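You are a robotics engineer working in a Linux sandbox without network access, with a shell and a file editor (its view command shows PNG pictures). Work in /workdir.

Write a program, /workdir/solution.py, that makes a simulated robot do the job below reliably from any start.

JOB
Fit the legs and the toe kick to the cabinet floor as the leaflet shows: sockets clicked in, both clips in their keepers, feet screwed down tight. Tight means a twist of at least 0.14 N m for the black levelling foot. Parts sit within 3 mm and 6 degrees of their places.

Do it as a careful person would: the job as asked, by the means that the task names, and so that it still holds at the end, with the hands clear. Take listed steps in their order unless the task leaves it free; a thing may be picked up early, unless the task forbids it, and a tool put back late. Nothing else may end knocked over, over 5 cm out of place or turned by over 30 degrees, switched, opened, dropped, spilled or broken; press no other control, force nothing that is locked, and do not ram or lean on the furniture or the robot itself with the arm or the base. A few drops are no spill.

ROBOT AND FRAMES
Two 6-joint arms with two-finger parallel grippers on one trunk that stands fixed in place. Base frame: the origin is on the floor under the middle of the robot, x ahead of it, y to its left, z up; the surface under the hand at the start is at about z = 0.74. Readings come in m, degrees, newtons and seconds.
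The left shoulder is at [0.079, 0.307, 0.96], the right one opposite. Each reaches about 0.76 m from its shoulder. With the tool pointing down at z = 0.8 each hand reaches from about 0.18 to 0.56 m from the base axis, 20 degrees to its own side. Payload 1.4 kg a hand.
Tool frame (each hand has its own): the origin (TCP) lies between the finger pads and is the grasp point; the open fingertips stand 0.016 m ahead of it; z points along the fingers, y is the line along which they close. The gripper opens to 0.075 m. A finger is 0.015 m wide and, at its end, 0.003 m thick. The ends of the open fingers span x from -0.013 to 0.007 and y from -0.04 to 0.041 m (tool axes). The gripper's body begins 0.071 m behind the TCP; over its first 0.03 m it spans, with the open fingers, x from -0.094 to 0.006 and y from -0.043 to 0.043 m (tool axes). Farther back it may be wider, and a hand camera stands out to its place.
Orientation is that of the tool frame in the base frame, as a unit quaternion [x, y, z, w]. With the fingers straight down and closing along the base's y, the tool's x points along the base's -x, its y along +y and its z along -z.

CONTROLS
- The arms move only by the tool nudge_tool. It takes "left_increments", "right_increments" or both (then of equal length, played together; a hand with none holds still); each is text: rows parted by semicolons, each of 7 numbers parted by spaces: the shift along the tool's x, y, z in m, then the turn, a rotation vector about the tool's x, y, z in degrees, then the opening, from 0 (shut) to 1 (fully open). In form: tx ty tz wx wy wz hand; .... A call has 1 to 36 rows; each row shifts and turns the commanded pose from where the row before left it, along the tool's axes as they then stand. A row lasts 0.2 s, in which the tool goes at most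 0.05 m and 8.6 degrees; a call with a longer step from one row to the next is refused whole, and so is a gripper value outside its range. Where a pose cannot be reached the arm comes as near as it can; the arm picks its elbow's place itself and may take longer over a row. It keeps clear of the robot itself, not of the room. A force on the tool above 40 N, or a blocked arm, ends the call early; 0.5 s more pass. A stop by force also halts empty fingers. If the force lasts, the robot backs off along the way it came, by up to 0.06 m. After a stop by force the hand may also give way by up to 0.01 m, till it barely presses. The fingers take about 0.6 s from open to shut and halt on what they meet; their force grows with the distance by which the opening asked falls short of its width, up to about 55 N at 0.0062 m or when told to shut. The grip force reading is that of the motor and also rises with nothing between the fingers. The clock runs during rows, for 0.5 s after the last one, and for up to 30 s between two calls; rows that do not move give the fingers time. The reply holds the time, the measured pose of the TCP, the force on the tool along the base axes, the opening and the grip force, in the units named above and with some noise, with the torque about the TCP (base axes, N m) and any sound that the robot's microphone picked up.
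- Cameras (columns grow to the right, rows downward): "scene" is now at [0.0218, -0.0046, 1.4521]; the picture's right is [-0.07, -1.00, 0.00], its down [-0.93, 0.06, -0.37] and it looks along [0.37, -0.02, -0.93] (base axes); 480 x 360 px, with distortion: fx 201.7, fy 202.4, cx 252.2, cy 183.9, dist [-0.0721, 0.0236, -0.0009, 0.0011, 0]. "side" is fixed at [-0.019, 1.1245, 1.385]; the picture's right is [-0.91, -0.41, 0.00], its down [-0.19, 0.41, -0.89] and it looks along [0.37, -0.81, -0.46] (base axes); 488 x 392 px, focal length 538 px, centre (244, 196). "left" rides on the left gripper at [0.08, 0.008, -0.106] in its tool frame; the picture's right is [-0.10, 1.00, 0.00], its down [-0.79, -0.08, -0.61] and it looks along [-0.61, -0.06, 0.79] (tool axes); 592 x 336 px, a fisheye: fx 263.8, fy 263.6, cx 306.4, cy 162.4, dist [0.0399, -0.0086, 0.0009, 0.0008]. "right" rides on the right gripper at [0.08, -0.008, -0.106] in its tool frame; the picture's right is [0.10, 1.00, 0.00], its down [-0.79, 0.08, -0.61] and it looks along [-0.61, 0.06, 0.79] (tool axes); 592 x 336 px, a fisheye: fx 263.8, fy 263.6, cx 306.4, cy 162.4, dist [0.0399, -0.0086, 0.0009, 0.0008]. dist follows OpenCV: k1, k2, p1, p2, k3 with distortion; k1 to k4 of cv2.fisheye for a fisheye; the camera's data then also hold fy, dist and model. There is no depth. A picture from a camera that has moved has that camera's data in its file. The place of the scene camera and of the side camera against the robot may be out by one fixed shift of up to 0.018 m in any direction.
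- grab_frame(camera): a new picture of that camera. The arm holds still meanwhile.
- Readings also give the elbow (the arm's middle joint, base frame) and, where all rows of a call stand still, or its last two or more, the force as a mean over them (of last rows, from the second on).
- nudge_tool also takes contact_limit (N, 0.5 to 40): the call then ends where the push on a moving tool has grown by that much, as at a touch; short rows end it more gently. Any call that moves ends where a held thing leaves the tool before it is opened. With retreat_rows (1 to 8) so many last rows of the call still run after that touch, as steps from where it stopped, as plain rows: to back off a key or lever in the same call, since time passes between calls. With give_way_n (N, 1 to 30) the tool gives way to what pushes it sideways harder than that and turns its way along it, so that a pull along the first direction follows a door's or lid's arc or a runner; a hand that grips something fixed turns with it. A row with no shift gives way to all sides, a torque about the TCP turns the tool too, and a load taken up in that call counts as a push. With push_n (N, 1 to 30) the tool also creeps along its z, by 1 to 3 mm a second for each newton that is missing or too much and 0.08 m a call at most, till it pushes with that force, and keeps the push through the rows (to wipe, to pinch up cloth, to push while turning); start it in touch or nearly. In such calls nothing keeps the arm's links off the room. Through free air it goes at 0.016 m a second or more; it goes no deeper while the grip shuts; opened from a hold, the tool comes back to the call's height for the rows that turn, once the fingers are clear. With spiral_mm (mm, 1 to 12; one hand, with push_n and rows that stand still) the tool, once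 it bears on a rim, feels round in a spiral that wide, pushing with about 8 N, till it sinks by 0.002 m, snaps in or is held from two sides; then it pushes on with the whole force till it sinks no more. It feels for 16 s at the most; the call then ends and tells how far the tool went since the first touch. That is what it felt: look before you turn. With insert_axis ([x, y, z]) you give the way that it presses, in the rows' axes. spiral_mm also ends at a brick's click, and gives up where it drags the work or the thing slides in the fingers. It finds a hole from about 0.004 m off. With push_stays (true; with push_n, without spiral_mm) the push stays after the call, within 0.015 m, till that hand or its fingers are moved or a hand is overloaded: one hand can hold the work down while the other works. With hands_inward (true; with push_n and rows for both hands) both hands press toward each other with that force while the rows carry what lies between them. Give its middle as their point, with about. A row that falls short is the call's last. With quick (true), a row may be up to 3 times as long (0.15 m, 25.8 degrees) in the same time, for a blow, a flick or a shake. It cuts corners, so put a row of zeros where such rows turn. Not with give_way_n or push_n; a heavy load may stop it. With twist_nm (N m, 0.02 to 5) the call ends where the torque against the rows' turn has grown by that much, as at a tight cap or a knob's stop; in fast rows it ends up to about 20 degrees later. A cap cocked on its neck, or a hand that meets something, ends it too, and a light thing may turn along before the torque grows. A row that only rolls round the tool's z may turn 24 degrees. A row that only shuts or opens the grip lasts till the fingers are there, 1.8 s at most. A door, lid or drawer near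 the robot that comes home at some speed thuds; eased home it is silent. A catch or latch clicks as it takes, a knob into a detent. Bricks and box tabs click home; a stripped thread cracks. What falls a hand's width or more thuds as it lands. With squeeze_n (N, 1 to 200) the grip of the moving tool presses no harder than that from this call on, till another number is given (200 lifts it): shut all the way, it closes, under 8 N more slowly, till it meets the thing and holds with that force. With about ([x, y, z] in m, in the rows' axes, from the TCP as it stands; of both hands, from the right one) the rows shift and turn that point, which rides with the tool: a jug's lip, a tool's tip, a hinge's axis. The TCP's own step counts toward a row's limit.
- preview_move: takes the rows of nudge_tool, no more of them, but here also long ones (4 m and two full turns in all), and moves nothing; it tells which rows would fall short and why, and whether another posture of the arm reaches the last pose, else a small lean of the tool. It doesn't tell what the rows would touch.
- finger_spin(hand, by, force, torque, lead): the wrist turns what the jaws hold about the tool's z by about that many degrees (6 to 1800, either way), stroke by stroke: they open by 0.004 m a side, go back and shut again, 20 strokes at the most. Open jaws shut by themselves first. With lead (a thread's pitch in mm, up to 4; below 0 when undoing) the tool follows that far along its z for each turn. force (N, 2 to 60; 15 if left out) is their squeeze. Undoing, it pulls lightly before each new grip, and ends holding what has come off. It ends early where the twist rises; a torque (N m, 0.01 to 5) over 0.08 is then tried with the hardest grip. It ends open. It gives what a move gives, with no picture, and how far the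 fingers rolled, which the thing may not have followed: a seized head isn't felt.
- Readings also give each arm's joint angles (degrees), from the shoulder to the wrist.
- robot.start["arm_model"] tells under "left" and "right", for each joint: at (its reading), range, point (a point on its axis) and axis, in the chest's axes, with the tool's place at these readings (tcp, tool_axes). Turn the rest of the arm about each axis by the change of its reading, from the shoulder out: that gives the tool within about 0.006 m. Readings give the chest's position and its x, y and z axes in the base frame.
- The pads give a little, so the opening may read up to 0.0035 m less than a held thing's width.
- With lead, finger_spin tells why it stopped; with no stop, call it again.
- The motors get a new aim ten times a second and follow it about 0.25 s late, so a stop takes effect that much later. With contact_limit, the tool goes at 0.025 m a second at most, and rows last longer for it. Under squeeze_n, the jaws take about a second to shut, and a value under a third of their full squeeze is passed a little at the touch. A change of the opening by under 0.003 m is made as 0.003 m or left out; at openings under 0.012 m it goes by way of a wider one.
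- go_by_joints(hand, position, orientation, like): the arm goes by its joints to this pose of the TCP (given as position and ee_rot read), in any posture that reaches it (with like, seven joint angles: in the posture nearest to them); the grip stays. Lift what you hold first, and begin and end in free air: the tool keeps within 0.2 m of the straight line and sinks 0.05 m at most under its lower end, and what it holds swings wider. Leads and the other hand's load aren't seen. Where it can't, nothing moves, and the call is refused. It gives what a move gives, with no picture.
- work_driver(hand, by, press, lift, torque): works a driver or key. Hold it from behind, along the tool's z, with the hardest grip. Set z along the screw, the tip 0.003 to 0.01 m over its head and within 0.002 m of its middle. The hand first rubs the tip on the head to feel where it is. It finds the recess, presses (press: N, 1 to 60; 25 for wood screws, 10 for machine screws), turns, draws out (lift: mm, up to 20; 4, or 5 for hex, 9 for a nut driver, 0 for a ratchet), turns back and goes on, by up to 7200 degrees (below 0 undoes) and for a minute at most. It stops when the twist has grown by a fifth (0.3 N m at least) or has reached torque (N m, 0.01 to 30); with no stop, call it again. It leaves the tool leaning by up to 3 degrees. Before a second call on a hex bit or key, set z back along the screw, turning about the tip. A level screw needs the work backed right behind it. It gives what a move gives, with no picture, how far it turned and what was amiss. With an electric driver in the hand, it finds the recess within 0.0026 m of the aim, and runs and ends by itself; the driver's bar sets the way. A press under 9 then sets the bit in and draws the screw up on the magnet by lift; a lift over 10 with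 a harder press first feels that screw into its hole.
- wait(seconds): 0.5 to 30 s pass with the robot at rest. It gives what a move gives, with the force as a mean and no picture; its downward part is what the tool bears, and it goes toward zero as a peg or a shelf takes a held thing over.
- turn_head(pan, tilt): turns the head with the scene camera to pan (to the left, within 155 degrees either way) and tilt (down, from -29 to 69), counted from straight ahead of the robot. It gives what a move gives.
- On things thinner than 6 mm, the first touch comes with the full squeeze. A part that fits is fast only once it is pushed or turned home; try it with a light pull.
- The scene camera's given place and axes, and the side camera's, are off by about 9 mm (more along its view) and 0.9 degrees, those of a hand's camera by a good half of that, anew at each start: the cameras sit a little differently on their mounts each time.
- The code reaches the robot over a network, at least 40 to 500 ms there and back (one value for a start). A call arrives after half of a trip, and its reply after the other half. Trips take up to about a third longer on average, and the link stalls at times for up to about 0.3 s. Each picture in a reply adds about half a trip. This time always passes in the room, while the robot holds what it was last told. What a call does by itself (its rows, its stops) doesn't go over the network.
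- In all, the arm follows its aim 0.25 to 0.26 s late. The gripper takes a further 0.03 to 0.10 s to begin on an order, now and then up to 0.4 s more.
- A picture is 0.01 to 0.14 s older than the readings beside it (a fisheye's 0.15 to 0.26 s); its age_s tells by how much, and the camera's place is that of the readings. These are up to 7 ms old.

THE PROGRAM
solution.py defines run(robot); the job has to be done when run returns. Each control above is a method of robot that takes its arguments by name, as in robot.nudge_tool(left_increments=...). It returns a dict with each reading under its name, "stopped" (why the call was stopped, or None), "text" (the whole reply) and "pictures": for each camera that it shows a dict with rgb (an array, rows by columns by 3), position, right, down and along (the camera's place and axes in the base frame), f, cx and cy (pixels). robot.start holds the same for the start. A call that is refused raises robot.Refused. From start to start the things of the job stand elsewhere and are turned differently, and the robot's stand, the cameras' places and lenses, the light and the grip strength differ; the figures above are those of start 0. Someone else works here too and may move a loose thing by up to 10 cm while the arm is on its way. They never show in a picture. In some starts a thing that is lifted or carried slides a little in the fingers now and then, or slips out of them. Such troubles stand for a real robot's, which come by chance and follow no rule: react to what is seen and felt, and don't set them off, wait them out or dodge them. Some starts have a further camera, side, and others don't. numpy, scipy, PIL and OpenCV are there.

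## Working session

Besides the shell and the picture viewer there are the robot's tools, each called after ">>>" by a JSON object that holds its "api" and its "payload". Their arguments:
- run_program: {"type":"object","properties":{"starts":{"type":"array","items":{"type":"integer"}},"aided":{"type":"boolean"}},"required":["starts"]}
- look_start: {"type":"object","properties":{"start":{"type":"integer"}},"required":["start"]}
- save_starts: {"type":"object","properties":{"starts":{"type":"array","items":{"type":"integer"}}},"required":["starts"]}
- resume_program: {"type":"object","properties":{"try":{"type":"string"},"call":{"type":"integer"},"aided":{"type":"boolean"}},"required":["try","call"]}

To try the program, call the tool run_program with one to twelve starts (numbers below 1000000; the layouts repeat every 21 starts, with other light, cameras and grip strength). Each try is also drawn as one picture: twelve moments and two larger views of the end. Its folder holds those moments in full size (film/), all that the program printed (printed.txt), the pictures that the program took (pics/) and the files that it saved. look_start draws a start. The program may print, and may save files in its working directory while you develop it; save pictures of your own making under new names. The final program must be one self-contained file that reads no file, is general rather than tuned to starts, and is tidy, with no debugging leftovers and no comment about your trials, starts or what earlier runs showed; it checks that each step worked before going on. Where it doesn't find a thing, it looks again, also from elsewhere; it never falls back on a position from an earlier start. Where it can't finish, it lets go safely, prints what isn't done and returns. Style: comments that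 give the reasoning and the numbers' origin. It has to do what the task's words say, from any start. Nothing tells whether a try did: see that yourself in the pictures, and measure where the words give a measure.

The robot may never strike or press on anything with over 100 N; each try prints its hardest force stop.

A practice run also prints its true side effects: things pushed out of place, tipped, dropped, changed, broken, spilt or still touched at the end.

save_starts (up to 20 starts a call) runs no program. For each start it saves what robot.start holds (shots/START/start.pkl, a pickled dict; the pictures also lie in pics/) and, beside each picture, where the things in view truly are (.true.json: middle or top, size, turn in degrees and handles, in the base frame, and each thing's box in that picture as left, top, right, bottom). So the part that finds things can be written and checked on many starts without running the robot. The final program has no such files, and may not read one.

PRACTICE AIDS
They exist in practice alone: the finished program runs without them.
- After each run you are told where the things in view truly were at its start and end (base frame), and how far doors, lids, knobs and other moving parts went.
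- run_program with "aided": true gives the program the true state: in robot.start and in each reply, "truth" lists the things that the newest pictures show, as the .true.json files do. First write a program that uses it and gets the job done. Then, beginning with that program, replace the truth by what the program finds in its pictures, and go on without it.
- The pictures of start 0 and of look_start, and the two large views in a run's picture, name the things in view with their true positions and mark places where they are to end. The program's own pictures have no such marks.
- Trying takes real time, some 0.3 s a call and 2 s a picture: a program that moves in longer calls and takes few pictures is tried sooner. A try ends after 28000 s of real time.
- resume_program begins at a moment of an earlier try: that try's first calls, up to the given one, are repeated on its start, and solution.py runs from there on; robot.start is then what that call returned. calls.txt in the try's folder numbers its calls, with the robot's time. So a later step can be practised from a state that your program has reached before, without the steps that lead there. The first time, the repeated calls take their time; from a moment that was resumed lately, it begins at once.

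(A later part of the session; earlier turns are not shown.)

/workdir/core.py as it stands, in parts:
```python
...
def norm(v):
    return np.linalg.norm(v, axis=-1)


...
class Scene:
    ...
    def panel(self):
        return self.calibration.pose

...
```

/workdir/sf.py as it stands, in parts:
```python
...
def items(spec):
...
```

View /workdir/runs/087_start284/film.png

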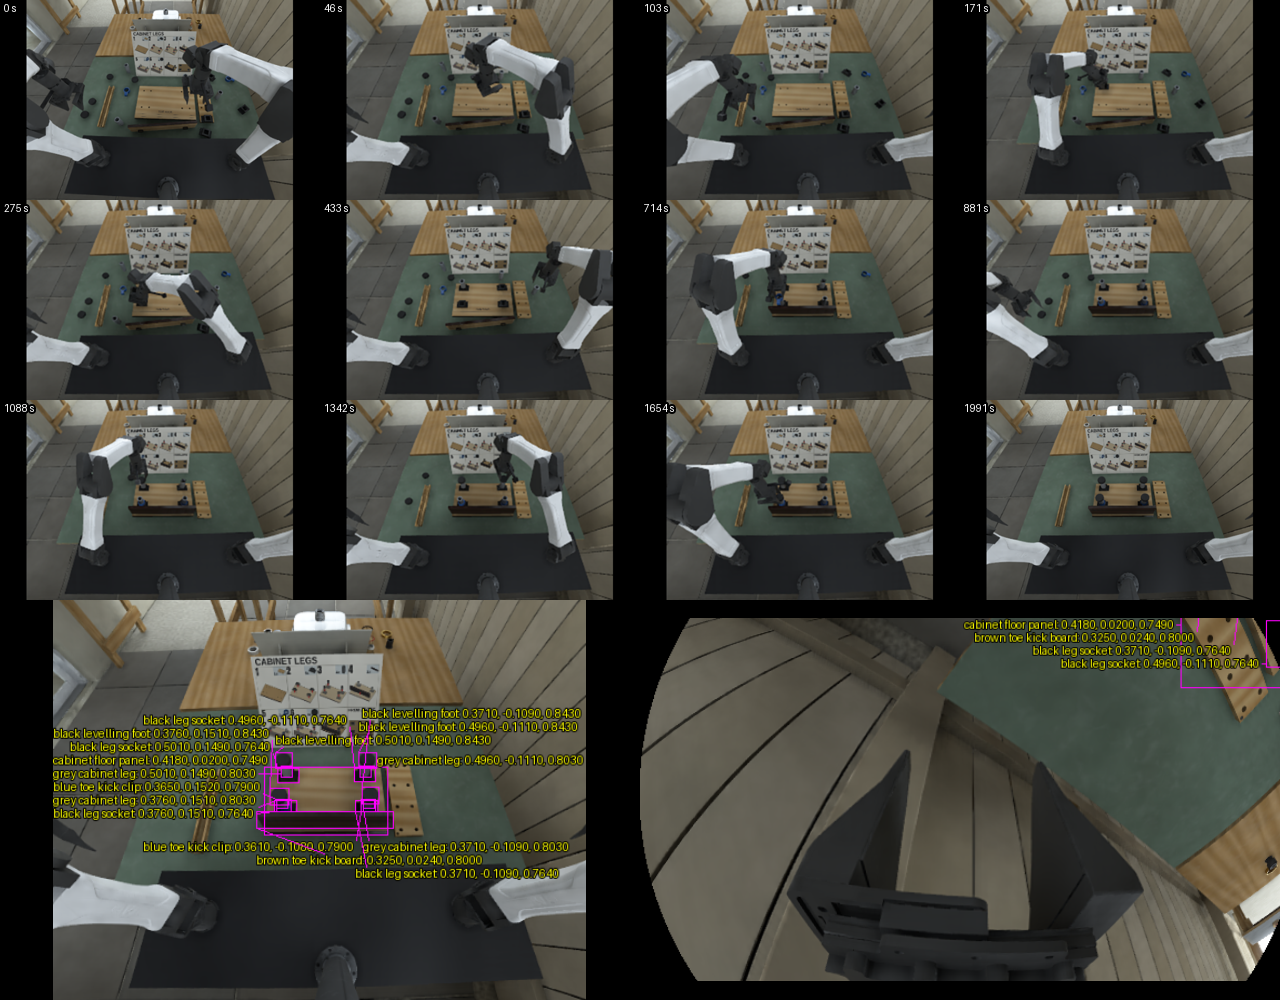

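>>> {"api": "run_program", "payload": {"starts": [286,288,289,290,291,296,308,314]}}

```text
start 286: the program ran to its end; ended at 2724 s after 1352 calls; force stops 0; side effects: none; picture: runs/088_start286/film.png
truly, at the start (base frame, m): cabinet floor panel middle [0.519, 0.038, 0.749], turned -92.0 degrees; grey cabinet leg middle [0.701, 0.109, 0.779], turned -44.0 degrees; grey cabinet leg middle [0.455, 0.277, 0.779], turned 101.0 degrees; grey cabinet leg middle [0.302, -0.113, 0.779], turned 120.0 degrees; grey cabinet leg middle [0.478, -0.425, 0.779], turned -69.0 degrees; blue toe kick clip middle [0.532, 0.324, 0.75], turned -22.0 degrees; blue toe kick clip middle [0.569, -0.458, 0.75], turned -22.0 degrees; brown toe kick board middle [0.307, 0.133, 0.782], turned -94.0 degrees; black leg socket middle [0.382, -0.352, 0.756], turned -138.0 degrees; black levelling foot middle [0.407, 0.514, 0.755], turned -73.0 degrees; black leg socket middle [0.503, -0.345, 0.756], turned -33.0 degrees; black levelling foot middle [0.514, 0.49, 0.755], turned 76.0 degrees; black leg socket middle [0.694, -0.119, 0.756], turned -67.0 degrees; black levelling foot middle [0.378, 0.281, 0.755], turned 176.0 degrees; black leg socket middle [0.763, -0.252, 0.756], turned -4.0 degrees; black levelling foot middle [0.679, 0.341, 0.755], turned -70.0 degrees
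truly, at the end (base frame, m): cabinet floor panel middle [0.518, 0.038, 0.749], turned -92.0 degrees; grey cabinet leg middle [0.47, -0.091, 0.803], turned -92.0 degrees; grey cabinet leg middle [0.602, 0.166, 0.803], turned 88.0 degrees; grey cabinet leg middle [0.477, 0.169, 0.803], turned 179.0 degrees; grey cabinet leg middle [0.595, -0.094, 0.803], turned -2.0 degrees; blue toe kick clip middle [0.466, 0.17, 0.79], turned -91.0 degrees; blue toe kick clip middle [0.459, -0.09, 0.79], turned -92.0 degrees; brown toe kick board middle [0.424, 0.04, 0.8], turned -91.0 degrees; black leg socket middle [0.595, -0.094, 0.764], turned -92.0 degrees; black levelling foot middle [0.595, -0.094, 0.843], turned 165.0 degrees; black leg socket middle [0.602, 0.166, 0.764], turned -92.0 degrees; black levelling foot middle [0.602, 0.166, 0.843], turned -32.0 degrees; black leg socket middle [0.477, 0.169, 0.764], turned 88.0 degrees; black levelling foot middle [0.477, 0.169, 0.843], turned 114.0 degrees; black leg socket middle [0.47, -0.091, 0.764], turned -92.0 degrees; black levelling foot middle [0.47, -0.091, 0.843], turned -116.0 degrees

start 288: the program ran to its end; ended at 2344 s after 1133 calls; force stops 0; side effects: none; picture: runs/088_start288/film.png
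truly, at the start (base frame, m): cabinet floor panel middle [0.458, 0.022, 0.749], turned -94.0 degrees; grey cabinet leg middle [0.528, 0.326, 0.779], turned -11.0 degrees; grey cabinet leg middle [0.258, 0.303, 0.779], turned 81.0 degrees; grey cabinet leg middle [0.63, -0.233, 0.779], turned 66.0 degrees; grey cabinet leg middle [0.262, -0.215, 0.779], turned 78.0 degrees; blue toe kick clip middle [0.449, 0.527, 0.75], turned -50.0 degrees; blue toe kick clip middle [0.569, -0.35, 0.75], turned 166.0 degrees; brown toe kick board middle [0.269, 0.045, 0.782], turned -98.0 degrees; black leg socket middle [0.437, -0.349, 0.756], turned 36.0 degrees; black levelling foot middle [0.344, 0.514, 0.755], turned -122.0 degrees; black leg socket middle [0.276, -0.345, 0.756], turned -84.0 degrees; black levelling foot middle [0.419, 0.295, 0.755], turned 76.0 degrees; black leg socket middle [0.641, -0.024, 0.756], turned 77.0 degrees; black levelling foot middle [0.678, 0.304, 0.755], turned 118.0 degrees; black leg socket middle [0.658, -0.354, 0.756], turned -126.0 degrees; black levelling foot middle [0.642, 0.204, 0.755], turned 100.0 degrees
truly, at the end (base frame, m): cabinet floor panel middle [0.458, 0.022, 0.749], turned -94.0 degrees; grey cabinet leg middle [0.548, 0.146, 0.803], turned -3.0 degrees; grey cabinet leg middle [0.423, 0.155, 0.803], turned 87.0 degrees; grey cabinet leg middle [0.404, -0.104, 0.803], turned 174.0 degrees; grey cabinet leg middle [0.529, -0.113, 0.803], turned 85.0 degrees; blue toe kick clip middle [0.412, 0.156, 0.79], turned -95.0 degrees; blue toe kick clip middle [0.393, -0.104, 0.79], turned -94.0 degrees; brown toe kick board middle [0.364, 0.03, 0.8], turned -94.0 degrees; black leg socket middle [0.547, 0.146, 0.764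], turned -94.0 degrees; black levelling foot middle [0.529, -0.113, 0.843], turned -142.0 degrees; black leg socket middle [0.529, -0.113, 0.764], turned -95.0 degrees; black levelling foot middle [0.548, 0.146, 0.843], turned 27.0 degrees; black leg socket middle [0.404, -0.104, 0.764], turned -94.0 degrees; black levelling foot middle [0.404, -0.104, 0.843], turned 53.0 degrees; black leg socket middle [0.423, 0.155, 0.764], turned 86.0 degrees; black levelling foot middle [0.423, 0.155, 0.843], turned 94.0 degrees
Setback: the leg is not in the fingers as it should be.

start 289: the program ran to its end; ended at 2098 s after 1037 calls; force stops 0; side effects: none; picture: runs/088_start289/film.png
truly, at the start (base frame, m): cabinet floor panel middle [0.462, -0.073, 0.749], turned -85.0 degrees; grey cabinet leg middle [0.366, 0.399, 0.779], turned 158.0 degrees; grey cabinet leg middle [0.306, 0.393, 0.779], turned -170.0 degrees; grey cabinet leg middle [0.265, -0.397, 0.779], turned -120.0 degrees; grey cabinet leg middle [0.341, -0.466, 0.779], turned -137.0 degrees; blue toe kick clip middle [0.651, 0.279, 0.75], turned -124.0 degrees; blue toe kick clip middle [0.442, -0.477, 0.75], turned -47.0 degrees; brown toe kick board middle [0.275, 0.079, 0.782], turned -84.0 degrees; black leg socket middle [0.342, -0.395, 0.756], turned -178.0 degrees; black levelling foot middle [0.454, 0.456, 0.755], turned -144.0 degrees; black leg socket middle [0.263, -0.242, 0.756], turned -74.0 degrees; black levelling foot middle [0.357, 0.256, 0.755], turned 10.0 degrees; black leg socket middle [0.559, -0.526, 0.756], turned 69.0 degrees; black levelling foot middle [0.564, 0.228, 0.755], turned 79.0 degrees; black leg socket middle [0.739, -0.431, 0.756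], turned 51.0 degrees; black levelling foot middle [0.655, 0.373, 0.755], turned -60.0 degrees
truly, at the end (base frame, m): cabinet floor panel middle [0.462, -0.073, 0.749], turned -85.0 degrees; grey cabinet leg middle [0.532, 0.063, 0.803], turned 95.0 degrees; grey cabinet leg middle [0.407, 0.053, 0.803], turned 96.0 degrees; grey cabinet leg middle [0.428, -0.206, 0.803], turned -85.0 degrees; grey cabinet leg middle [0.552, -0.197, 0.803], turned -86.0 degrees; blue toe kick clip middle [0.396, 0.052, 0.79], turned -86.0 degrees; blue toe kick clip middle [0.417, -0.207, 0.79], turned -86.0 degrees; brown toe kick board middle [0.369, -0.081, 0.8], turned -86.0 degrees; black leg socket middle [0.552, -0.196, 0.764], turned -86.0 degrees; black levelling foot middle [0.532, 0.063, 0.843], turned 161.0 degrees; black leg socket middle [0.532, 0.063, 0.764], turned -85.0 degrees; black levelling foot middle [0.552, -0.197, 0.843], turned 71.0 degrees; black leg socket middle [0.428, -0.206, 0.764], turned 94.0 degrees; black levelling foot middle [0.407, 0.053, 0.843], turned 56.0 degrees; black leg socket middle [0.407, 0.053, 0.764], turned -86.0 degrees; black levelling foot middle [0.428, -0.206, 0.843], turned 81.0 degrees

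start 290: the program ran to its end; ended at 4175 s after 2049 calls; force stops 0; side effects: none; picture: runs/088_start290/film.png
truly, at the start (base frame, m): cabinet floor panel middle [0.41, 0.09, 0.749], turned -90.0 degrees; grey cabinet leg middle [0.236, 0.587, 0.779], turned 38.0 degrees; grey cabinet leg middle [0.572, 0.215, 0.779], turned -115.0 degrees; grey cabinet leg middle [0.414, -0.376, 0.779], turned 52.0 degrees; grey cabinet leg middle [0.502, -0.37, 0.779], turned 119.0 degrees; blue toe kick clip middle [0.501, 0.351, 0.75], turned 89.0 degrees; blue toe kick clip middle [0.672, -0.252, 0.75], turned -11.0 degrees; brown toe kick board middle [0.244, 0.056, 0.782], turned 93.0 degrees; black leg socket middle [0.325, -0.396, 0.756], turned 66.0 degrees; black levelling foot middle [0.321, 0.572, 0.755], turned 126.0 degrees; black leg socket middle [0.218, -0.211, 0.756], turned 46.0 degrees; black levelling foot middle [0.399, 0.352, 0.755], turned 126.0 degrees; black leg socket middle [0.573, -0.064, 0.756], turned -94.0 degrees; black levelling foot middle [0.681, 0.36, 0.755], turned -6.0 degrees; black leg socket middle [0.549, -0.26, 0.756], turned 57.0 degrees; black levelling foot middle [0.602, 0.408, 0.755], turned 64.0 degrees
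truly, at the end (base frame, m): cabinet floor panel middle [0.41, 0.09, 0.749], turned -90.0 degrees; grey cabinet leg middle [0.49, 0.22, 0.803], turned 1.0 degrees; grey cabinet leg middle [0.365, 0.22, 0.803], turned 178.0 degrees; grey cabinet leg middle [0.49, -0.04, 0.803], turned 88.0 degrees; grey cabinet leg middle [0.365, -0.04, 0.803], turned 178.0 degrees; blue toe kick clip middle [0.354, -0.04, 0.79], turned -89.0 degrees; blue toe kick clip middle [0.354, 0.22, 0.79], turned -89.0 degrees; brown toe kick board middle [0.316, 0.089, 0.8], turned -90.0 degrees; black leg socket middle [0.49, -0.04, 0.764], turned 89.0 degrees; black levelling foot middle [0.49, -0.04, 0.843], turned 20.0 degrees; black leg socket middle [0.49, 0.22, 0.764], turned 90.0 degrees; black levelling foot middle [0.49, 0.22, 0.843], turned 141.0 degrees; black leg socket middle [0.365, -0.04, 0.764], turned -90.0 degrees; black levelling foot middle [0.365, -0.04, 0.843], turned -38.0 degrees; black leg socket middle [0.365, 0.22, 0.764], turned -90.0 degrees; black levelling foot middle [0.365, 0.22, 0.843], turned 1.0 degrees
Setback: the socket slipped out of the fingers.
Setback: the left hand has met something.
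Setback: the toe kick does not come to stand in its place.
Setback: the toe kick does not come to stand in its place.
Setback: the toe kick does not come to stand in its place.
Setback: the toe kick does not come to stand in its place.
Setback: the toe kick does not come to stand in its place.
Setback: the toe kick does not come to stand in its place.
Setback: no good view of a foot.

start 291: the program ran to its end; ended at 2378 s after 1002 calls; force stops 0; side effects: none; picture: runs/088_start291/film.png
truly, at the start (base frame, m): cabinet floor panel middle [0.41, 0.04, 0.749], turned -90.0 degrees; grey cabinet leg middle [0.196, 0.421, 0.779], turned -167.0 degrees; grey cabinet leg middle [0.674, 0.411, 0.779], turned -47.0 degrees; grey cabinet leg middle [0.365, -0.298, 0.779], turned 169.0 degrees; grey cabinet leg middle [0.24, -0.173, 0.779], turned -56.0 degrees; blue toe kick clip middle [0.456, 0.356, 0.75], turned 139.0 degrees; blue toe kick clip middle [0.709, -0.275, 0.75], turned -18.0 degrees; brown toe kick board middle [0.188, 0.118, 0.782], turned -88.0 degrees; black leg socket middle [0.211, -0.245, 0.756], turned -21.0 degrees; black levelling foot middle [0.562, 0.518, 0.755], turned -169.0 degrees; black leg socket middle [0.592, -0.073, 0.756], turned -82.0 degrees; black levelling foot middle [0.269, 0.299, 0.755], turned -104.0 degrees; black leg socket middle [0.259, -0.419, 0.756], turned -39.0 degrees; black levelling foot middle [0.225, 0.505, 0.755], turned 146.0 degrees; black leg socket middle [0.534, -0.448, 0.756], turned -52.0 degrees; black levelling foot middle [0.629, 0.288, 0.755], turned -67.0 degrees
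truly, at the end (base frame, m): cabinet floor panel middle [0.41, 0.04, 0.749], turned -90.0 degrees; grey cabinet leg middle [0.365, -0.09, 0.803], turned -179.0 degrees; grey cabinet leg middle [0.365, 0.171, 0.803], turned -90.0 degrees; grey cabinet leg middle [0.49, -0.09, 0.803], turned -180.0 degrees; grey cabinet leg middle [0.49, 0.17, 0.803], turned 0.0 degrees; blue toe kick clip middle [0.354, 0.17, 0.79], turned -90.0 degrees; blue toe kick clip middle [0.354, -0.09, 0.79], turned -91.0 degrees; brown toe kick board middle [0.316, 0.04, 0.8], turned -90.0 degrees; black leg socket middle [0.365, -0.09, 0.764], turned 90.0 degrees; black levelling foot middle [0.49, -0.09, 0.843], turned 130.0 degrees; black leg socket middle [0.365, 0.17, 0.764], turned -90.0 degrees; black levelling foot middle [0.365, 0.171, 0.843], turned -165.0 degrees; black leg socket middle [0.49, 0.17, 0.764], turned 90.0 degrees; black levelling foot middle [0.49, 0.17, 0.843], turned -20.0 degrees; black leg socket middle [0.49, -0.09, 0.764], turned -90.0 degrees; black levelling foot middle [0.365, -0.09, 0.843], turned -96.0 degrees
Setback: a leg is no longer where it was.
Setback: the fingers closed to 0.000 m on the clip.
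Setback: no good view of a foot.

start 296: the program ran to its end; ended at 2427 s after 1035 calls; force stops 0; side effects: none; picture: runs/088_start296/film.png
truly, at the start (base frame, m): cabinet floor panel middle [0.414, 0.094, 0.749], turned 90.0 degrees; grey cabinet leg middle [0.682, 0.429, 0.779], turned -175.0 degrees; grey cabinet leg middle [0.472, 0.36, 0.779], turned -69.0 degrees; grey cabinet leg middle [0.424, -0.32, 0.779], turned 102.0 degrees; grey cabinet leg middle [0.488, -0.42, 0.779], turned 33.0 degrees; blue toe kick clip middle [0.587, 0.375, 0.75], turned 59.0 degrees; blue toe kick clip middle [0.653, -0.342, 0.75], turned 116.0 degrees; brown toe kick board middle [0.217, 0.145, 0.782], turned -80.0 degrees; black leg socket middle [0.321, -0.304, 0.756], turned -179.0 degrees; black levelling foot middle [0.334, 0.355, 0.755], turned -46.0 degrees; black leg socket middle [0.227, -0.268, 0.756], turned 96.0 degrees; black levelling foot middle [0.419, 0.575, 0.755], turned -105.0 degrees; black leg socket middle [0.208, -0.102, 0.756], turned 68.0 degrees; black levelling foot middle [0.247, 0.508, 0.757], turned -140.0 degrees; black leg socket middle [0.584, -0.051, 0.756], turned -82.0 degrees; black levelling foot middle [0.372, 0.467, 0.76], turned -162.0 degrees
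truly, at the end (base frame, m): cabinet floor panel middle [0.414, 0.094, 0.749], turned 90.0 degrees; grey cabinet leg middle [0.334, 0.224, 0.803], turned 91.0 degrees; grey cabinet leg middle [0.459, 0.224, 0.803], turned -90.0 degrees; grey cabinet leg middle [0.459, -0.036, 0.803], turned 89.0 degrees; grey cabinet leg middle [0.334, -0.036, 0.803], turned 89.0 degrees; blue toe kick clip middle [0.47, 0.224, 0.79], turned 91.0 degrees; blue toe kick clip middle [0.47, -0.036, 0.79], turned 91.0 degrees; brown toe kick board middle [0.507, 0.095, 0.8], turned 90.0 degrees; black leg socket middle [0.459, -0.036, 0.764], turned -90.0 degrees; black levelling foot middle [0.334, 0.224, 0.843], turned -75.0 degrees; black leg socket middle [0.334, 0.224, 0.764], turned 90.0 degrees; black levelling foot middle [0.459, -0.036, 0.843], turned 165.0 degrees; black leg socket middle [0.459, 0.224, 0.764], turned 90.0 degrees; black levelling foot middle [0.334, -0.036, 0.843], turned 94.0 degrees; black leg socket middle [0.334, -0.036, 0.764], turned -91.0 degrees; black levelling foot middle [0.459, 0.224, 0.843], turned -162.0 degrees
Setback: as the socket sits in the fingers, it cannot be fitted.
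Setback: the socket slipped out of the fingers.
Setback: no good view of a foot.

start 308: the program ran to its end; ended at 2412 s after 1144 calls; force stops 0; side effects: none; picture: runs/088_start308/film.png
truly, at the start (base frame, m): cabinet floor panel middle [0.525, 0.102, 0.749], turned 85.0 degrees; grey cabinet leg middle [0.599, 0.424, 0.779], turned -3.0 degrees; grey cabinet leg middle [0.626, 0.346, 0.779], turned -67.0 degrees; grey cabinet leg middle [0.312, -0.148, 0.779], turned 110.0 degrees; grey cabinet leg middle [0.49, -0.349, 0.779], turned 51.0 degrees; blue toe kick clip middle [0.804, 0.373, 0.75], turned 98.0 degrees; blue toe kick clip middle [0.697, -0.261, 0.75], turned 129.0 degrees; brown toe kick board middle [0.319, 0.113, 0.782], turned -84.0 degrees; black leg socket middle [0.406, -0.33, 0.756], turned -36.0 degrees; black levelling foot middle [0.387, 0.352, 0.755], turned 163.0 degrees; black leg socket middle [0.781, -0.167, 0.756], turned -1.0 degrees; black levelling foot middle [0.557, 0.572, 0.755], turned 68.0 degrees; black leg socket middle [0.556, -0.393, 0.756], turned 94.0 degrees; black levelling foot middle [0.532, 0.367, 0.755], turned -141.0 degrees; black leg socket middle [0.595, -0.258, 0.758], turned 94.0 degrees; black levelling foot middle [0.406, 0.578, 0.755], turned 65.0 degrees
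truly, at the end (base frame, m): cabinet floor panel middle [0.495, 0.105, 0.749], turned 84.0 degrees; grey cabinet leg middle [0.429, 0.242, 0.803], turned -6.0 degrees; grey cabinet leg middle [0.401, -0.016, 0.803], turned -96.0 degrees; grey cabinet leg middle [0.553, 0.229, 0.803], turned 174.0 degrees; grey cabinet leg middle [0.526, -0.029, 0.803], turned 84.0 degrees; blue toe kick clip middle [0.536, -0.03, 0.79], turned 84.0 degrees; blue toe kick clip middle [0.563, 0.228, 0.79], turned 84.0 degrees; brown toe kick board middle [0.587, 0.095, 0.8], turned 84.0 degrees; black leg socket middle [0.429, 0.242, 0.764], turned -96.0 degrees; black levelling foot middle [0.553, 0.229, 0.843], turned -9.0 degrees; black leg socket middle [0.402, -0.016, 0.764], turned 84.0 degrees; black levelling foot middle [0.401, -0.016, 0.843], turned -12.0 degrees; black leg socket middle [0.554, 0.229, 0.764], turned 84.0 degrees; black levelling foot middle [0.429, 0.242, 0.843], turned 121.0 degrees; black leg socket middle [0.526, -0.029, 0.764], turned 84.0 degrees; black levelling foot middle [0.526, -0.029, 0.843], turned -17.0 degrees

start 314: the program ran to its end; ended at 2198 s after 1028 calls; force stops 0; side effects: none; picture: runs/088_start314/film.png
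truly, at the start (base frame, m): cabinet floor panel middle [0.541, -0.022, 0.749], turned 92.0 degrees; grey cabinet leg middle [0.608, 0.3, 0.779], turned 86.0 degrees; grey cabinet leg middle [0.38, 0.072, 0.779], turned 17.0 degrees; grey cabinet leg middle [0.283, -0.195, 0.779], turned -81.0 degrees; grey cabinet leg middle [0.464, -0.384, 0.779], turned -31.0 degrees; blue toe kick clip middle [0.437, 0.237, 0.75], turned 117.0 degrees; blue toe kick clip middle [0.278, -0.354, 0.75], turned -67.0 degrees; brown toe kick board middle [0.302, 0.067, 0.782], turned -88.0 degrees; black leg socket middle [0.254, -0.442, 0.756], turned -70.0 degrees; black levelling foot middle [0.475, 0.441, 0.755], turned -5.0 degrees; black leg socket middle [0.594, -0.373, 0.756], turned -48.0 degrees; black levelling foot middle [0.348, 0.443, 0.755], turned 112.0 degrees; black leg socket middle [0.374, -0.209, 0.758], turned 96.0 degrees; black levelling foot middle [0.271, 0.308, 0.755], turned 103.0 degrees; black leg socket middle [0.521, -0.475, 0.756], turned 30.0 degrees; black levelling foot middle [0.615, 0.441, 0.755], turned 114.0 degrees
truly, at the end (base frame, m): cabinet floor panel middle [0.517, -0.025, 0.749], turned 92.0 degrees; grey cabinet leg middle [0.431, 0.101, 0.803], turned 92.0 degrees; grey cabinet leg middle [0.556, 0.107, 0.803], turned 2.0 degrees; grey cabinet leg middle [0.441, -0.158, 0.803], turned 2.0 degrees; grey cabinet leg middle [0.566, -0.153, 0.803], turned 2.0 degrees; blue toe kick clip middle [0.566, 0.107, 0.79], turned 92.0 degrees; blue toe kick clip middle [0.576, -0.153, 0.79], turned 92.0 degrees; brown toe kick board middle [0.608, -0.021, 0.8], turned 92.0 degrees; black leg socket middle [0.432, 0.101, 0.764], turned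 -88.0 degrees; black levelling foot middle [0.441, -0.158, 0.843], turned -108.0 degrees; black leg socket middle [0.556, 0.106, 0.764], turned -88.0 degrees; black levelling foot middle [0.556, 0.107, 0.843], turned -67.0 degrees; black leg socket middle [0.442, -0.158, 0.764], turned 92.0 degrees; black levelling foot middle [0.431, 0.101, 0.843], turned 60.0 degrees; black leg socket middle [0.567, -0.153, 0.764], turned 92.0 degrees; black levelling foot middle [0.566, -0.153, 0.843], turned 26.0 degrees
```

```bash
cd /workdir && mkdir -p tmp && cat > tmp/chk.py <<'E'
import numpy as np
# panel(x,y,yaw), legs, clips(x,y,yaw), board(x,y,yaw)  -- copied from the reported end truths
D={
276:((.46,.04,-90),[(.54,.17),(.415,-.09),(.415,.17),(.54,-.09)],[(.404,-.09,-91),(.404,.17,-90)],(.366,.04,-90)),
277:((.47,-.078,-92),[(.429,.054),(.554,.049),(.545,-.211),(.42,-.207)],[(.409,-.206,-92),(.418,.054,-92)],(.375,-.076,-92)),
279:((.45,.066,-84),[(.516,.204),(.392,.191),(.418,-.068),(.542,-.055)],[(.407,-.069,-83),(.381,.19,-83)],(.356,.055,-84)),
281:((.403,.046,-87),[(.352,.173),(.476,.18),(.489,-.08),(.364,-.086)],[(.353,-.087,-88),(.341,.173,-87)],(.309,.041,-87)),
282:((.489,-.064,-93),[(.45,.068),(.575,.062),(.437,-.191),(.563,-.197)],[(.439,.069,-94),(.426,-.191,-93)],(.396,-.059,-93)),
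283:((.508,.037,-94),[(.472,.17),(.597,.162),(.578,-.098),(.454,-.089)],[(.461,.17,-94),(.443,-.088,-94)],(.414,.043,-94)),
284:((.418,.02,-91),[(.371,-.109),(.501,.149),(.496,-.111),(.376,.151)],[(.365,.152,-94),(.361,-.108,-93)],(.325,.024,-91)),
285:((.452,-.063,89),[(.369,-.192),(.499,.066),(.495,-.194),(.374,.067)],[(.51,.066,89),(.506,-.194,90)],(.545,-.064,89)),
286:((.518,.038,-92),[(.47,-.091),(.602,.166),(.477,.169),(.595,-.094)],[(.466,.17,-91),(.459,-.09,-92)],(.424,.04,-91)),
288:((.458,.022,-94),[(.548,.146),(.423,.155),(.404,-.104),(.529,-.113)],[(.412,.156,-95),(.393,-.104,-94)],(.364,.03,-94)),
289:((.462,-.073,-85),[(.532,.063),(.407,.053),(.428,-.206),(.552,-.197)],[(.396,.052,-86),(.417,-.207,-86)],(.369,-.081,-86)),
290:((.41,.09,-90),[(.49,.22),(.365,.22),(.49,-.04),(.365,-.04)],[(.354,-.04,-89),(.354,.22,-89)],(.316,.089,-90)),
291:((.41,.04,-90),[(.365,-.09),(.365,.171),(.49,-.09),(.49,.17)],[(.354,.17,-90),(.354,-.09,-91)],(.316,.04,-90)),
296:((.414,.094,90),[(.334,.224),(.459,.224),(.459,-.036),(.334,-.036)],[(.47,.224,91),(.47,-.036,91)],(.507,.095,90)),
308:((.495,.105,84),[(.429,.242),(.401,-.016),(.553,.229),(.526,-.029)],[(.536,-.03,84),(.563,.228,84)],(.587,.095,84)),
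314:((.517,-.025,92),[(.431,.101),(.556,.107),(.441,-.158),(.566,-.153)],[(.566,.107,92),(.576,-.153,92)],(.608,-.021,92)),
}
for s,(p,legs,clips,b) in D.items():
    a=np.radians(p[2]); R=np.array([[np.cos(a),np.sin(a)],[-np.sin(a),np.cos(a)]])
    loc=lambda q:1000*R@(np.array(q[:2])-p[:2])
    e=lambda q,ts:min(np.linalg.norm(loc(q)-t) for t in np.array(ts,float))
    print(s,'leg %.1f clip %.1f board %.1f mm; clip %d board %d deg'%(
      max(e(q,[(130,80),(-130,80),(130,-45),(-130,-45)]) for q in legs),
      max(e(q,[(130,-56),(-130,-56)]) for q in clips), e(b,[(0,-93.6)]),
      max(abs(q[2]-p[2]) for q in clips),abs(b[2]-p[2])))
E
python3 tmp/chk.py; for d in runs/088_*; do echo "$d $(grep -c 'Not done' $d/printed.txt)"; done; head -c 600 runs/088_start290/calls.txt; ls runs/088_start290/pics | wc -l
```

```text
276 leg 0.0 clip 0.0 board 0.4 mm; clip 1 board 0 deg
277 leg 0.8 clip 0.6 board 1.9 mm; clip 0 board 0 deg
279 leg 1.2 clip 0.9 board 1.5 mm; clip 1 board 0 deg
281 leg 0.9 clip 0.9 board 0.5 mm; clip 1 board 0 deg
282 leg 1.4 clip 0.9 board 0.5 mm; clip 1 board 0 deg
283 leg 0.9 clip 0.8 board 0.8 mm; clip 0 board 0 deg
284 leg 0.9 clip 1.6 board 2.4 mm; clip 3 board 0 deg
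285 leg 1.4 clip 0.3 board 0.9 mm; clip 1 board 0 deg
286 leg 1.7 clip 1.5 board 1.3 mm; clip 1 board 1 deg
288 leg 1.1 clip 0.9 board 1.6 mm; clip 1 board 0 deg
289 leg 1.8 clip 1.2 board 0.3 mm; clip 1 board 1 deg
290 leg 0.0 clip 0.0 board 1.1 mm; clip 1 board 0 deg
291 leg 1.0 clip 0.0 board 0.4 mm; clip 1 board 0 deg
296 leg 0.0 clip 0.0 board 1.2 mm; clip 1 board 0 deg
308 leg 0.9 clip 1.4 board 1.1 mm; clip 0 board 0 deg
314 leg 1.9 clip 2.4 board 2.6 mm; clip 0 board 0 deg
runs/088_start286 0
runs/088_start288 0
runs/088_start289 0
runs/088_start290 0
runs/088_start291 0
runs/088_start296 0
runs/088_start308 0
runs/088_start314 0
1 3.0 s nudge_tool
2 5.9 s nudge_tool
3 7.3 s turn_head
4 7.6 s grab_frame
5 13.7 s nudge_tool
6 15.0 s wait
7 15.3 s grab_frame
8 19.5 s nudge_tool
9 20.7 s wait
10 21.0 s grab_frame
11 27.4 s nudge_tool
12 28.6 s wait
13 28.9 s grab_frame
14 35.6 s nudge_tool
15 41.8 s nudge_tool
16 43.1 s wait
17 43.4 s grab_frame
18 47.4 s nudge_tool
19 48.7 s wait
20 48.9 s grab_frame
21 54.2 s nudge_tool
22 55.5 s wait
23 55.7 s grab_frame
24 67.6 s nudge_tool
25 68.9 s wait
26 69.2 s grab_frame
27 74.7 s nudge_tool
28 76.0 s wait
29 76.2 s grab_frame
30 81.8 s nudge_tool
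31 83.1 s wait
32 83.3 s grab_fr696
```

View /workdir/runs/088_start290/film.png

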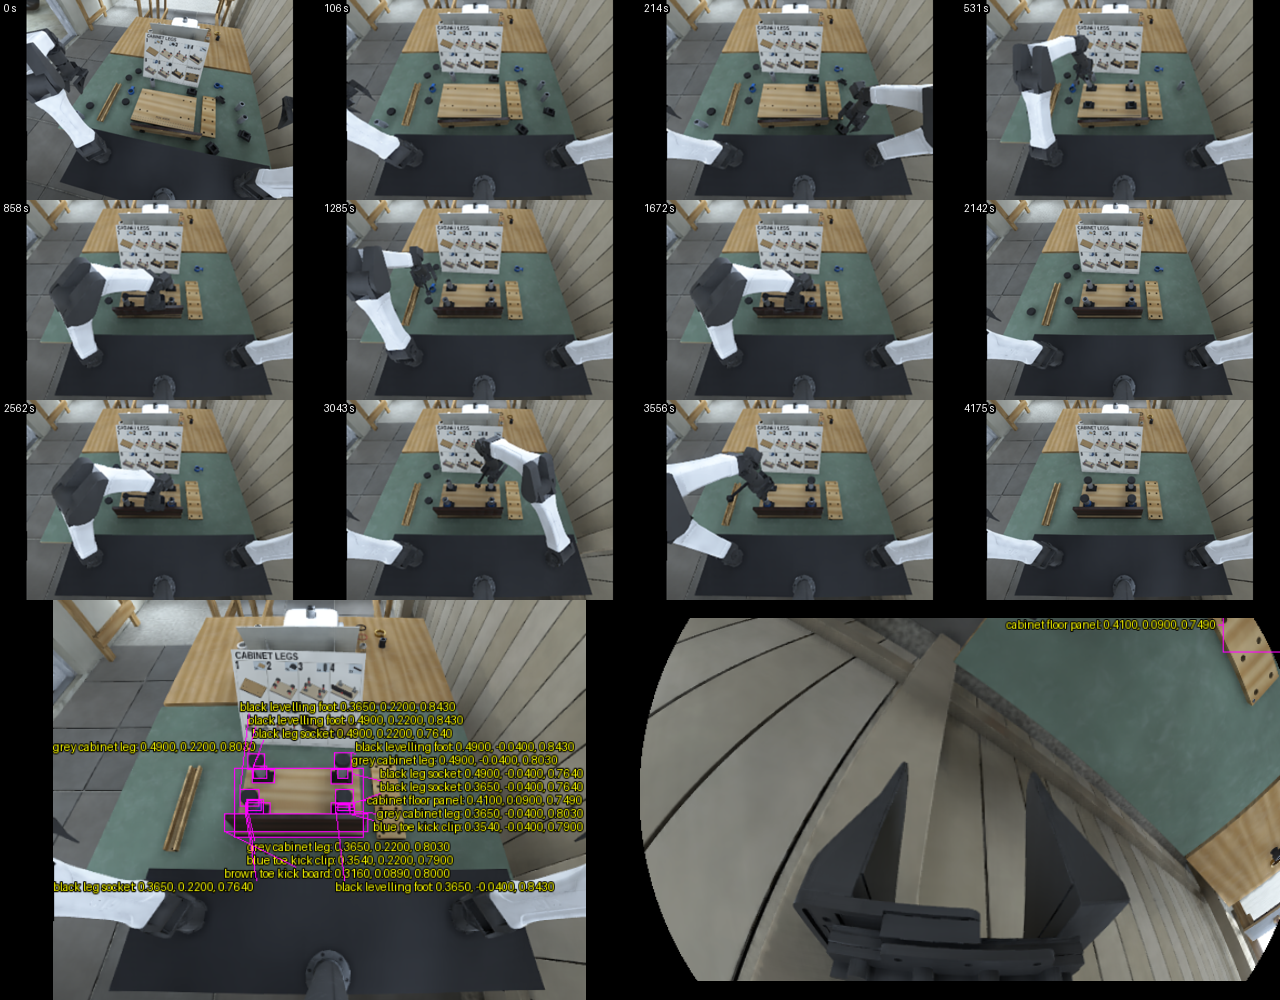

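```bash
cd /workdir && grep -n "does not come to stand\|hand has met something\|no good view of" solution.py; grep -n "^    def \|^def \|^class " solution.py | sed -n 1,400p | awk -F'[:(]' '{printf "%s:%s ", $1,$2}' | sed 's/    def //g; s/def //g'
```

```text
1596:            raise Trouble(f"the {self.name} hand has met something")
2180:        raise Trouble(f"no good view of a {thing.kind.name}")
2572:        raise Trouble("the toe kick does not come to stand in its place")
27:class Trouble 33:mm 37:norm 41:unit 45:shift 52:rot 63:inverse 70:carry 76:twist 83:untwist 87:gap 93:between 99:spread 105:spread_in 113:upright 118:tilt 136:shoulder 140:hand_pose 145:arm_chain 159:tool_at 163:joints_for 183:joint_room 190:jacobian 205:line 210:circle 215:class Convex 216:__init__ 227:hit 236:edges 240:box 245:class Tube 248:__init__ 254:hit 270:edges 284:class Ball 285:__init__ 289:hit 296:edges 302:class Shape 305:__init__ 313:cast 369:finger 382:panel_with 387:finger_pair 407:lookup 415:disc 419:camera_pose 426:mat_colour 434:class View 437:__init__ 462:likeness 465:layers 473:pixels 487:rays 498:show 502:on_level 507:inside 512:silhouette 522:cover 531:class Outline 534:__init__ 577:evidence 585:snap 608:class Fit 615:__init__ 626:move 631:search 662:refine 683:colours 706:scanned 725:narrowed 730:best_fit 746:grid 752:finger_points 774:hand_points 779:class Kind 790:__init__ 815:held_as 823:poses 834:grounded 870:class Thing 873:__init__ 878:pose 882:middle 886:heading 890:tip 894:put 897:hand_to 904:class Calibration 919:__init__ 929:restart 933:set_panel 937:loosen_panel 941:pose 944:offsets 948:base 952:correction 957:mounted 960:camera 965:panel_in 968:base_in 971:tool_in 974:moved 984:linear 993:expect 998:learn 1030:cells 1035:largest 1040:filled 1048:stamp 1059:class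 Obstacles 1064:__init__ 1070:level 1083:class Scene 1086:__init__ 1094:panel 1098:unclicked 1102:loose 1105:missing 1108:heights 1116:support 1121:sunk 1126:picture 1140:standing 1147:bodies 1158:see_fingers 1165:see_platform 1174:fit_panel 1182:see_panel 1198:from_above 1203:map_mat 1215:find_panel 1240:map_fixtures 1264:see 1291:see_standing 1300:unhidden 1305:in_view 1311:has_left 1316:resting_slack 1321:review 1353:ground 1363:find 1398:add 1406:guesses 1439:explain 1484:class Arm 1488:__init__ 1495:read 1507:pose 1510:joints_at 1515:pose_at 1519:call 1529:send 1556:aim_after 1568:as_read 1571:follow 1577:off 1582:height_over 1586:come_again 1599:settle 1609:anchor 1613:bent 1620:work 1624:shyness 1632:load 1635:points 1641:clouds 1647:clearance 1658:route 1690:travel 1699:home 1704:parked 1707:park 1714:view_points 1727:thinned 1741:class Survey 1744:__init__ 1748:views 1773:overview 1778:begin 1800:calibrate 1810:inspect 1822:look_round 1834:inspect_panel 1838:search 1860:class Access 1863:__init__ 1884:class Move 1887:__init__ 1897:raised 1901:class Drag 1906:__init__ 1931:cheapest 1940:nipped 1957:class Planner 1961:seats 1968:spots 1994:heights_when_fitted 2002:access 2014:reluctance 2022:plan_aside 2036:lies_on 2042:goal 2049:panel_way 2064:plan 2099:clearing 2109:drags 2152:class Handler 2155:approach 2182:close_on 2206:take_hold 2218:grasp 2230:watch 2239:holding_at 2244:let_go 2251:withdraw 2255:lower 2265:set_down 2296:hook_in 2307:draw_nearer 2327:put_aside 2337:carry_out 2346:bring 2361:endangered 2371:gather 2380:draw_panel 2408:push_panel 2428:panel_moved 2448:class Sweep 2453:__init__ 2465:pose 2468:way 2471:reached 2477:class Fitter 2480:line_up 2493:enter 2519:push_home 2532:fit_socket 2539:press_sockets 2555:fit_leg 2561:fit_board 2574:keeper_errors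 2578:place_board 2600:fit_clip 2620:fit_foot 2630:screw_down 2662:foot_height 2668:stroke 2713:in_seat 2717:look_in_seat 2725:measure 2729:check 2756:measure_board 2769:class Job 2773:open_steps 2780:prepare 2785:make_reachable 2793:restore_panel 2802:step 2824:recover 2838:attempt 2847:note 2854:go_on 2859:work 2879:clear_away 2889:finish 2901:run 
```

```bash
cd /workdir && sed -n 2561,2600p solution.py; sed -n 2756,2768p solution.py; sed -n 2838,2908p solution.py
```

```text
    def fit_board(self, seat):
        """Nothing guides the board, so it is put down by sight, measured, and set again until
        its keepers stand under the tongues' places; these have 1.5 mm of play."""
        for _ in range(6):
            board = self.in_seat(BOARDS, seat) or self.place_board(seat)
            self.measure_board(board)
            # Along the board a clip can make up for more by turning, and a fitted one proves it right.
            limits = [[0.0027, 0.003] if self.in_seat(CLIPS, X) else [0.0018, 0.0015] for X in self.seats(CLIPS)]
            if (self.keeper_errors(board, seat) < limits).all():
                return
            board.hand_to(None)
        raise Trouble("the toe kick does not come to stand in its place")

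    def keeper_errors(self, board, seat):
        """How far each keeper is from its place, along the board and across it."""
        return np.abs(carry(inverse(self.panel) @ board.pose, KEEPERS) - carry(seat, KEEPERS))[:, :2]

    def place_board(self, seat):
        near = any(gap(t.pose, self.panel @ seat)[0] < 0.02 and gap(t.pose, self.panel @ seat)[1] < 6
                   for t in self.loose(BOARDS))
        if near:
            # Lifted only a little, it may even have a clip in a keeper.
            move = self.approach(lambda: self.plan(BOARDS, self.panel @ seat))
            self.grasp(move, 0.008)
        board = move.thing if near else self.bring(BOARDS, seat)
        for clip in self.things:
            clip.done &= clip.kind is not CLIPS
        self.line_up(board, seat, 0.005 if near else 0.008, 0.002)
        arm, goal = board.holder, shift(0.004 * UP) @ self.line_up(board, seat, 0.004, 0.0012, 0.5)
        # Pressing it down would bend the wrist and push the board along by millimetres. So it is
        # lined up just above the panel, and slides the last bit as the fingers ease.
        for _ in range(30):
            heights = carry(inverse(self.panel) @ board.pose, KEEPERS)[:, 2]
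            if (self.keeper_errors(board, seat) < (0.0008, 0.0006)).all() and np.abs(heights - 0.004).max() < 0.002:
                break
            arm.come_again(0.4 * arm.off(goal, board.tip), board.tip)
        self.let_go(board, self.calibration)
        return board

    def fit_clip(self, seat):
    def measure_board(self, board):
        """Look across both ends of the board; only they and the keepers show a slide along it."""
        slides = shift(grid((-15, 15), (0, 0), (0, 0), 1.5))
        board.cov = board.cov + spread((4, 1, 0), (0, 0, 0.3))
        for end in carry(self.panel, mm((-150, -85, 30), (150, -85, 30))):
            if not any(self.see_standing(view, board, slides)
                       for view in self.views(end, 0.1, count=2, facing=self.panel[:3, 1])):
                self.things.remove(board)
                raise Trouble("the toe kick is not where it was put")


# --------------------------------------------------------------------------------------- job

    def attempt(self, action, *arguments):
        """Whether an action goes through. Whatever stops it, the hands must stay in control."""
        try:
            action(*arguments)
            return True
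        except Exception as trouble:
            self.note(trouble)
            return False

    def note(self, trouble):
        print(f"Setback: {trouble}.")
        self.intent = None
        for arm in self.arms.values():
            if not arm.parked:
                arm.mishaps.append(arm.pose)

    def go_on(self, action, *arguments):
        """Attempt an action; if the last one has failed, take stock first."""
        self.in_order = (self.in_order or self.attempt(self.recover)) and self.attempt(action, *arguments)
        return self.in_order

    def work(self):
        """Go on with the first open step, until none is left or ten tries bring no progress."""
        self.panel_start, setbacks, fewest = self.panel, 0, np.inf
        self.go_on(self.prepare)
        while self.open_steps() and setbacks < 10:
            setbacks += 1
            if len(self.open_steps()) < fewest:
                setbacks, fewest = 0, len(self.open_steps())
                for arm in self.arms.values():
                    arm.mishaps.clear()
            elif setbacks % 3 == 2:
                # What is believed of the parts may be at fault, so they get a close look anew.
                for thing in self.loose(self.open_steps()[0][0]):
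                    thing.seen_from = 1
            self.go_on(self.step, *self.open_steps()[0])
            if self.popped_near is not None:
                self.go_on(self.press_sockets)
        if not self.open_steps() and not any(self.go_on(self.restore_panel) for _ in range(2)):
            print("Not done: the panel lies nearer to the robot than it did.")

    def clear_away(self, arm):
        """What is still held is stood on whatever lies under it, never dropped."""
        if arm.load:
            self.lower(arm.load, 0.3)
            self.let_go(arm.load, None)
        elif not arm.parked:
            arm.send([], max(arm.width, arm.opening, 0.064), rest=3)
            arm.send([shift(0.03 * UP) @ arm.read_pose])
        arm.park()

    def finish(self):
        if any(arm.load for arm in self.arms.values()):
            self.attempt(self.recover)
        for arm in self.arms.values():
            if not any(self.attempt(self.clear_away, arm) for _ in range(3)):
                print(f"Not done: the {arm.name} hand is not back at the robot's side.")
        if self.unclicked:
            print("Not done: a socket has come unclicked.")
        for kind, seat in self.open_steps():
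            print(f"Not done: the {kind.name} at {np.round(seat[:2, 3], 3)} m from the panel's middle.")


def run(robot):
    job = Job(robot)
    # What the head does not make out straight ahead, it may when turned.
    if not any(job.attempt(job.begin, pan) for pan in (0, 15, -15)):
        print("Not done: anything, as the table could not be made out.")
        return
    job.work()
    job.finish()
```

```bash
cd /workdir && sed -n 1,26p solution.py; grep -n -i -E "\b(tried|trial|runs?\b|earlier|debug|todo|log\(|truth|seed|practice|start [0-9]|layout)" solution.py | head -20; grep -n -E "^import|^from|print\(" solution.py; awk '$2>=840 && $2<=1000' runs/088_start290/calls.txt | awk '{printf "%s:%s:%s ",$1,int($2),substr($4,1,1)}'; ls runs/088_start290/pics | sed -n 150,200p | tr '\n' ' '
```

```text
"""Fit sockets, legs, toe kick, clips and feet to a cabinet floor panel.

The joints are soft and their readings are off by degrees, while the fits leave a millimetre or
two. So every pose that matters is measured in a hand camera, by laying the outline of a solid
model on the picture: the part before it is taken, the part in the fingers, and its seat. The
panel, whose holes make a good target, calibrates arms and cameras as the work goes on.

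Lengths are in metres, angles in degrees (twists: radians), poses are 4 x 4 matrices.
"""
import contextlib
import copy
import itertools
import re

import cv2
import numpy as np
from scipy.spatial import ConvexHull, cKDTree
from scipy.spatial.transform import Rotation

cv2.setNumThreads(1)

TABLE = 0.74
UP = np.array([0.0, 0.0, 1.0])
LEVEL = np.eye(4)


446:        logs = np.log(cv2.GaussianBlur(self.rgb, (0, 0), 0.6) + 8)
537:        runs = [run for solid in shape.solids for run in solid.edges(eye, step)]
538:        local, tangent = (np.vstack(part) for part in zip(*runs))
615:    def __init__(self, view, shape, guess, cov, others=(), clear=2, seed=0):
619:        # The search runs in z, which is counted in standard deviations of the guess.
623:        if self.move(np.zeros(6)) and self.search(np.random.default_rng(seed)):
734:        fits.append(Fit(view, shape, guess, cov, others, clear, seed=len(fits)))
795:        self.points = np.vstack([run[0] for solid in shape.solids
796:                                 for run in solid.edges(UP, max(0.008, shape.radius / 12))])
1020:# Seen from above, in cells of 2 mm; rows run along x.
1168:        fit = max((Fit(view, PLATFORM, X, 1.5 * cov, seed=seed) for seed in range(8)), key=lambda f: f.score)
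1266:        is tried unless a narrower one has fitted plainly, and has to fit distinctly better."""
1374:        tried = ~over_mat(0.015)
1375:        allowed = ~tried | over_mat(0.05)
1378:            mask = cv2.morphologyEx(np.uint8((likeness > 0.5) & allowed & ~tried), cv2.MORPH_OPEN,
1389:                tried |= blob
1650:        # The robot keeps clear of its platform by its own readings, which differ from the truth.
2118:        points = carry(thing.pose, np.vstack([run[0] for solid in thing.kind.shape.solids
2119:                                              for run in solid.edges(UP, 0.0015)]))
2460:        runs = [list(run) for ok, run in itertools.groupby(range(len(free)), free.__getitem__) if ok]
10:import contextlib
11:import copy
12:import itertools
13:import re
15:import cv2
16:import numpy as np
17:from scipy.spatial import ConvexHull, cKDTree
18:from scipy.spatial.transform import Rotation
2848:        print(f"Setback: {trouble}.")
2877:            print("Not done: the panel lies nearer to the robot than it did.")
2894:                print(f"Not done: the {arm.name} hand is not back at the robot's side.")
2896:            print("Not done: a socket has come unclicked.")
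2898:            print(f"Not done: the {kind.name} at {np.round(seat[:2, 3], 3)} m from the panel's middle.")
2905:        print("Not done: anything, as the table could not be made out.")
415:841:n 416:842:w 417:842:g 418:845:n 419:847:n 420:849:n 421:851:n 422:852:n 423:854:n 424:855:w 425:855:g 426:857:n 427:859:n 428:860:w 429:861:g 430:863:n 431:865:n 432:866:n 433:868:n 434:870:n 435:872:n 436:874:n 437:875:n 438:877:n 439:881:n 440:883:w 441:883:g 442:888:n 443:889:w 444:889:g 445:895:n 446:897:w 447:897:g 448:900:n 449:902:n 450:903:n 451:905:n 452:907:n 453:909:n 454:910:n 455:911:w 456:912:g 457:914:n 458:916:n 459:917:w 460:917:g 461:919:n 462:921:n 463:923:n 464:927:n 465:928:w 466:929:g 467:934:n 468:935:w 469:936:g 470:942:n 471:943:w 472:943:g 473:946:n 474:948:n 475:950:n 476:951:n 477:953:n 478:955:n 479:956:n 480:957:w 481:958:g 482:960:n 483:962:n 484:963:w 485:963:g 486:965:n 487:967:n 488:969:n 489:971:n 490:975:n 491:976:w 492:976:g 493:982:n 494:983:w 495:983:g 496:989:n 497:990:w 498:991:g 499:994:n 500:996:n 501:998:n 502:999:n 1227_left.png 1230_left.json 1230_left.png 1239_left.json 1239_left.png 1243_left.json 1243_left.png 1251_left.json 1251_left.png 1254_left.json 1254_left.png 1257_left.json 1257_left.png 1265_left.json 1265_left.png 1269_left.json 1269_left.png 1275_left.json 1275_left.png 1278_left.json 1278_left.png 1281_left.json 1281_left.png 1289_left.json 1289_left.png 1293_left.json 1293_left.png 1300_left.json 1300_left.png 1304_left.json 1304_left.png 1307_left.json 1307_left.png 130_right.json 130_right.png 1315_left.json 1315_left.png 1319_left.json 1319_left.png 1326_left.json 1326_left.png 1329_left.json 1329_left.png 1331_scene.json 1331_scene.png 1334_left.json 1334_left.png 1343_left.json 1343_left.png 1347_left.json 1347_left.png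 
```

```bash
cd /workdir && python3 - <<'E'
import cv2,numpy as np,glob
ims=[]
for n in (425,429,441,444,456,460,466,469):
    f=glob.glob(f'runs/088_start290/pics/{n:03d}_*.png')[0]
    im=cv2.resize(cv2.imread(f),(592,336)); cv2.putText(im,str(n),(5,25),0,0.8,(0,255,255),2); ims.append(im)
cv2.imwrite('tmp/m290.png',np.vstack([np.hstack(ims[i:i+2]) for i in range(0,8,2)]))
E
```

```text
Traceback (most recent call last):
  File "<stdin>", line 4, in <module>
IndexError: list index out of range
```

View /workdir/tmp/m290.png

```text
The path /workdir/tmp/m290.png does not exist. Please provide a valid path.
```

```bash
cd /workdir && ls runs/088_start290/pics | grep png | sort -n | awk -F_ '$1>=415 && $1<=500' | tr '\n' ' '; python3 - <<'E'
import cv2,numpy as np,glob,os
fs=sorted((int(os.path.basename(f).split('_')[0]),f) for f in glob.glob('runs/088_start290/pics/*.png'))
sel=[x for x in fs if 422<=x[0]<=472][:9]
ims=[]
for n,f in sel[:8]:
    im=cv2.resize(cv2.imread(f),(592,336)); cv2.putText(im,str(n),(5,25),0,0.8,(0,255,255),2); ims.append(im)
cv2.imwrite('tmp/m290.png',np.vstack([np.hstack(ims[i:i+2]) for i in range(0,8,2)]))
E
```

```text
419_left.png 423_left.png 430_left.png 433_left.png 436_left.png 446_left.png 450_left.png 461_left.png 464_left.png 467_left.png 475_left.png 480_left.png 492_left.png 495_left.png 498_left.png 
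```

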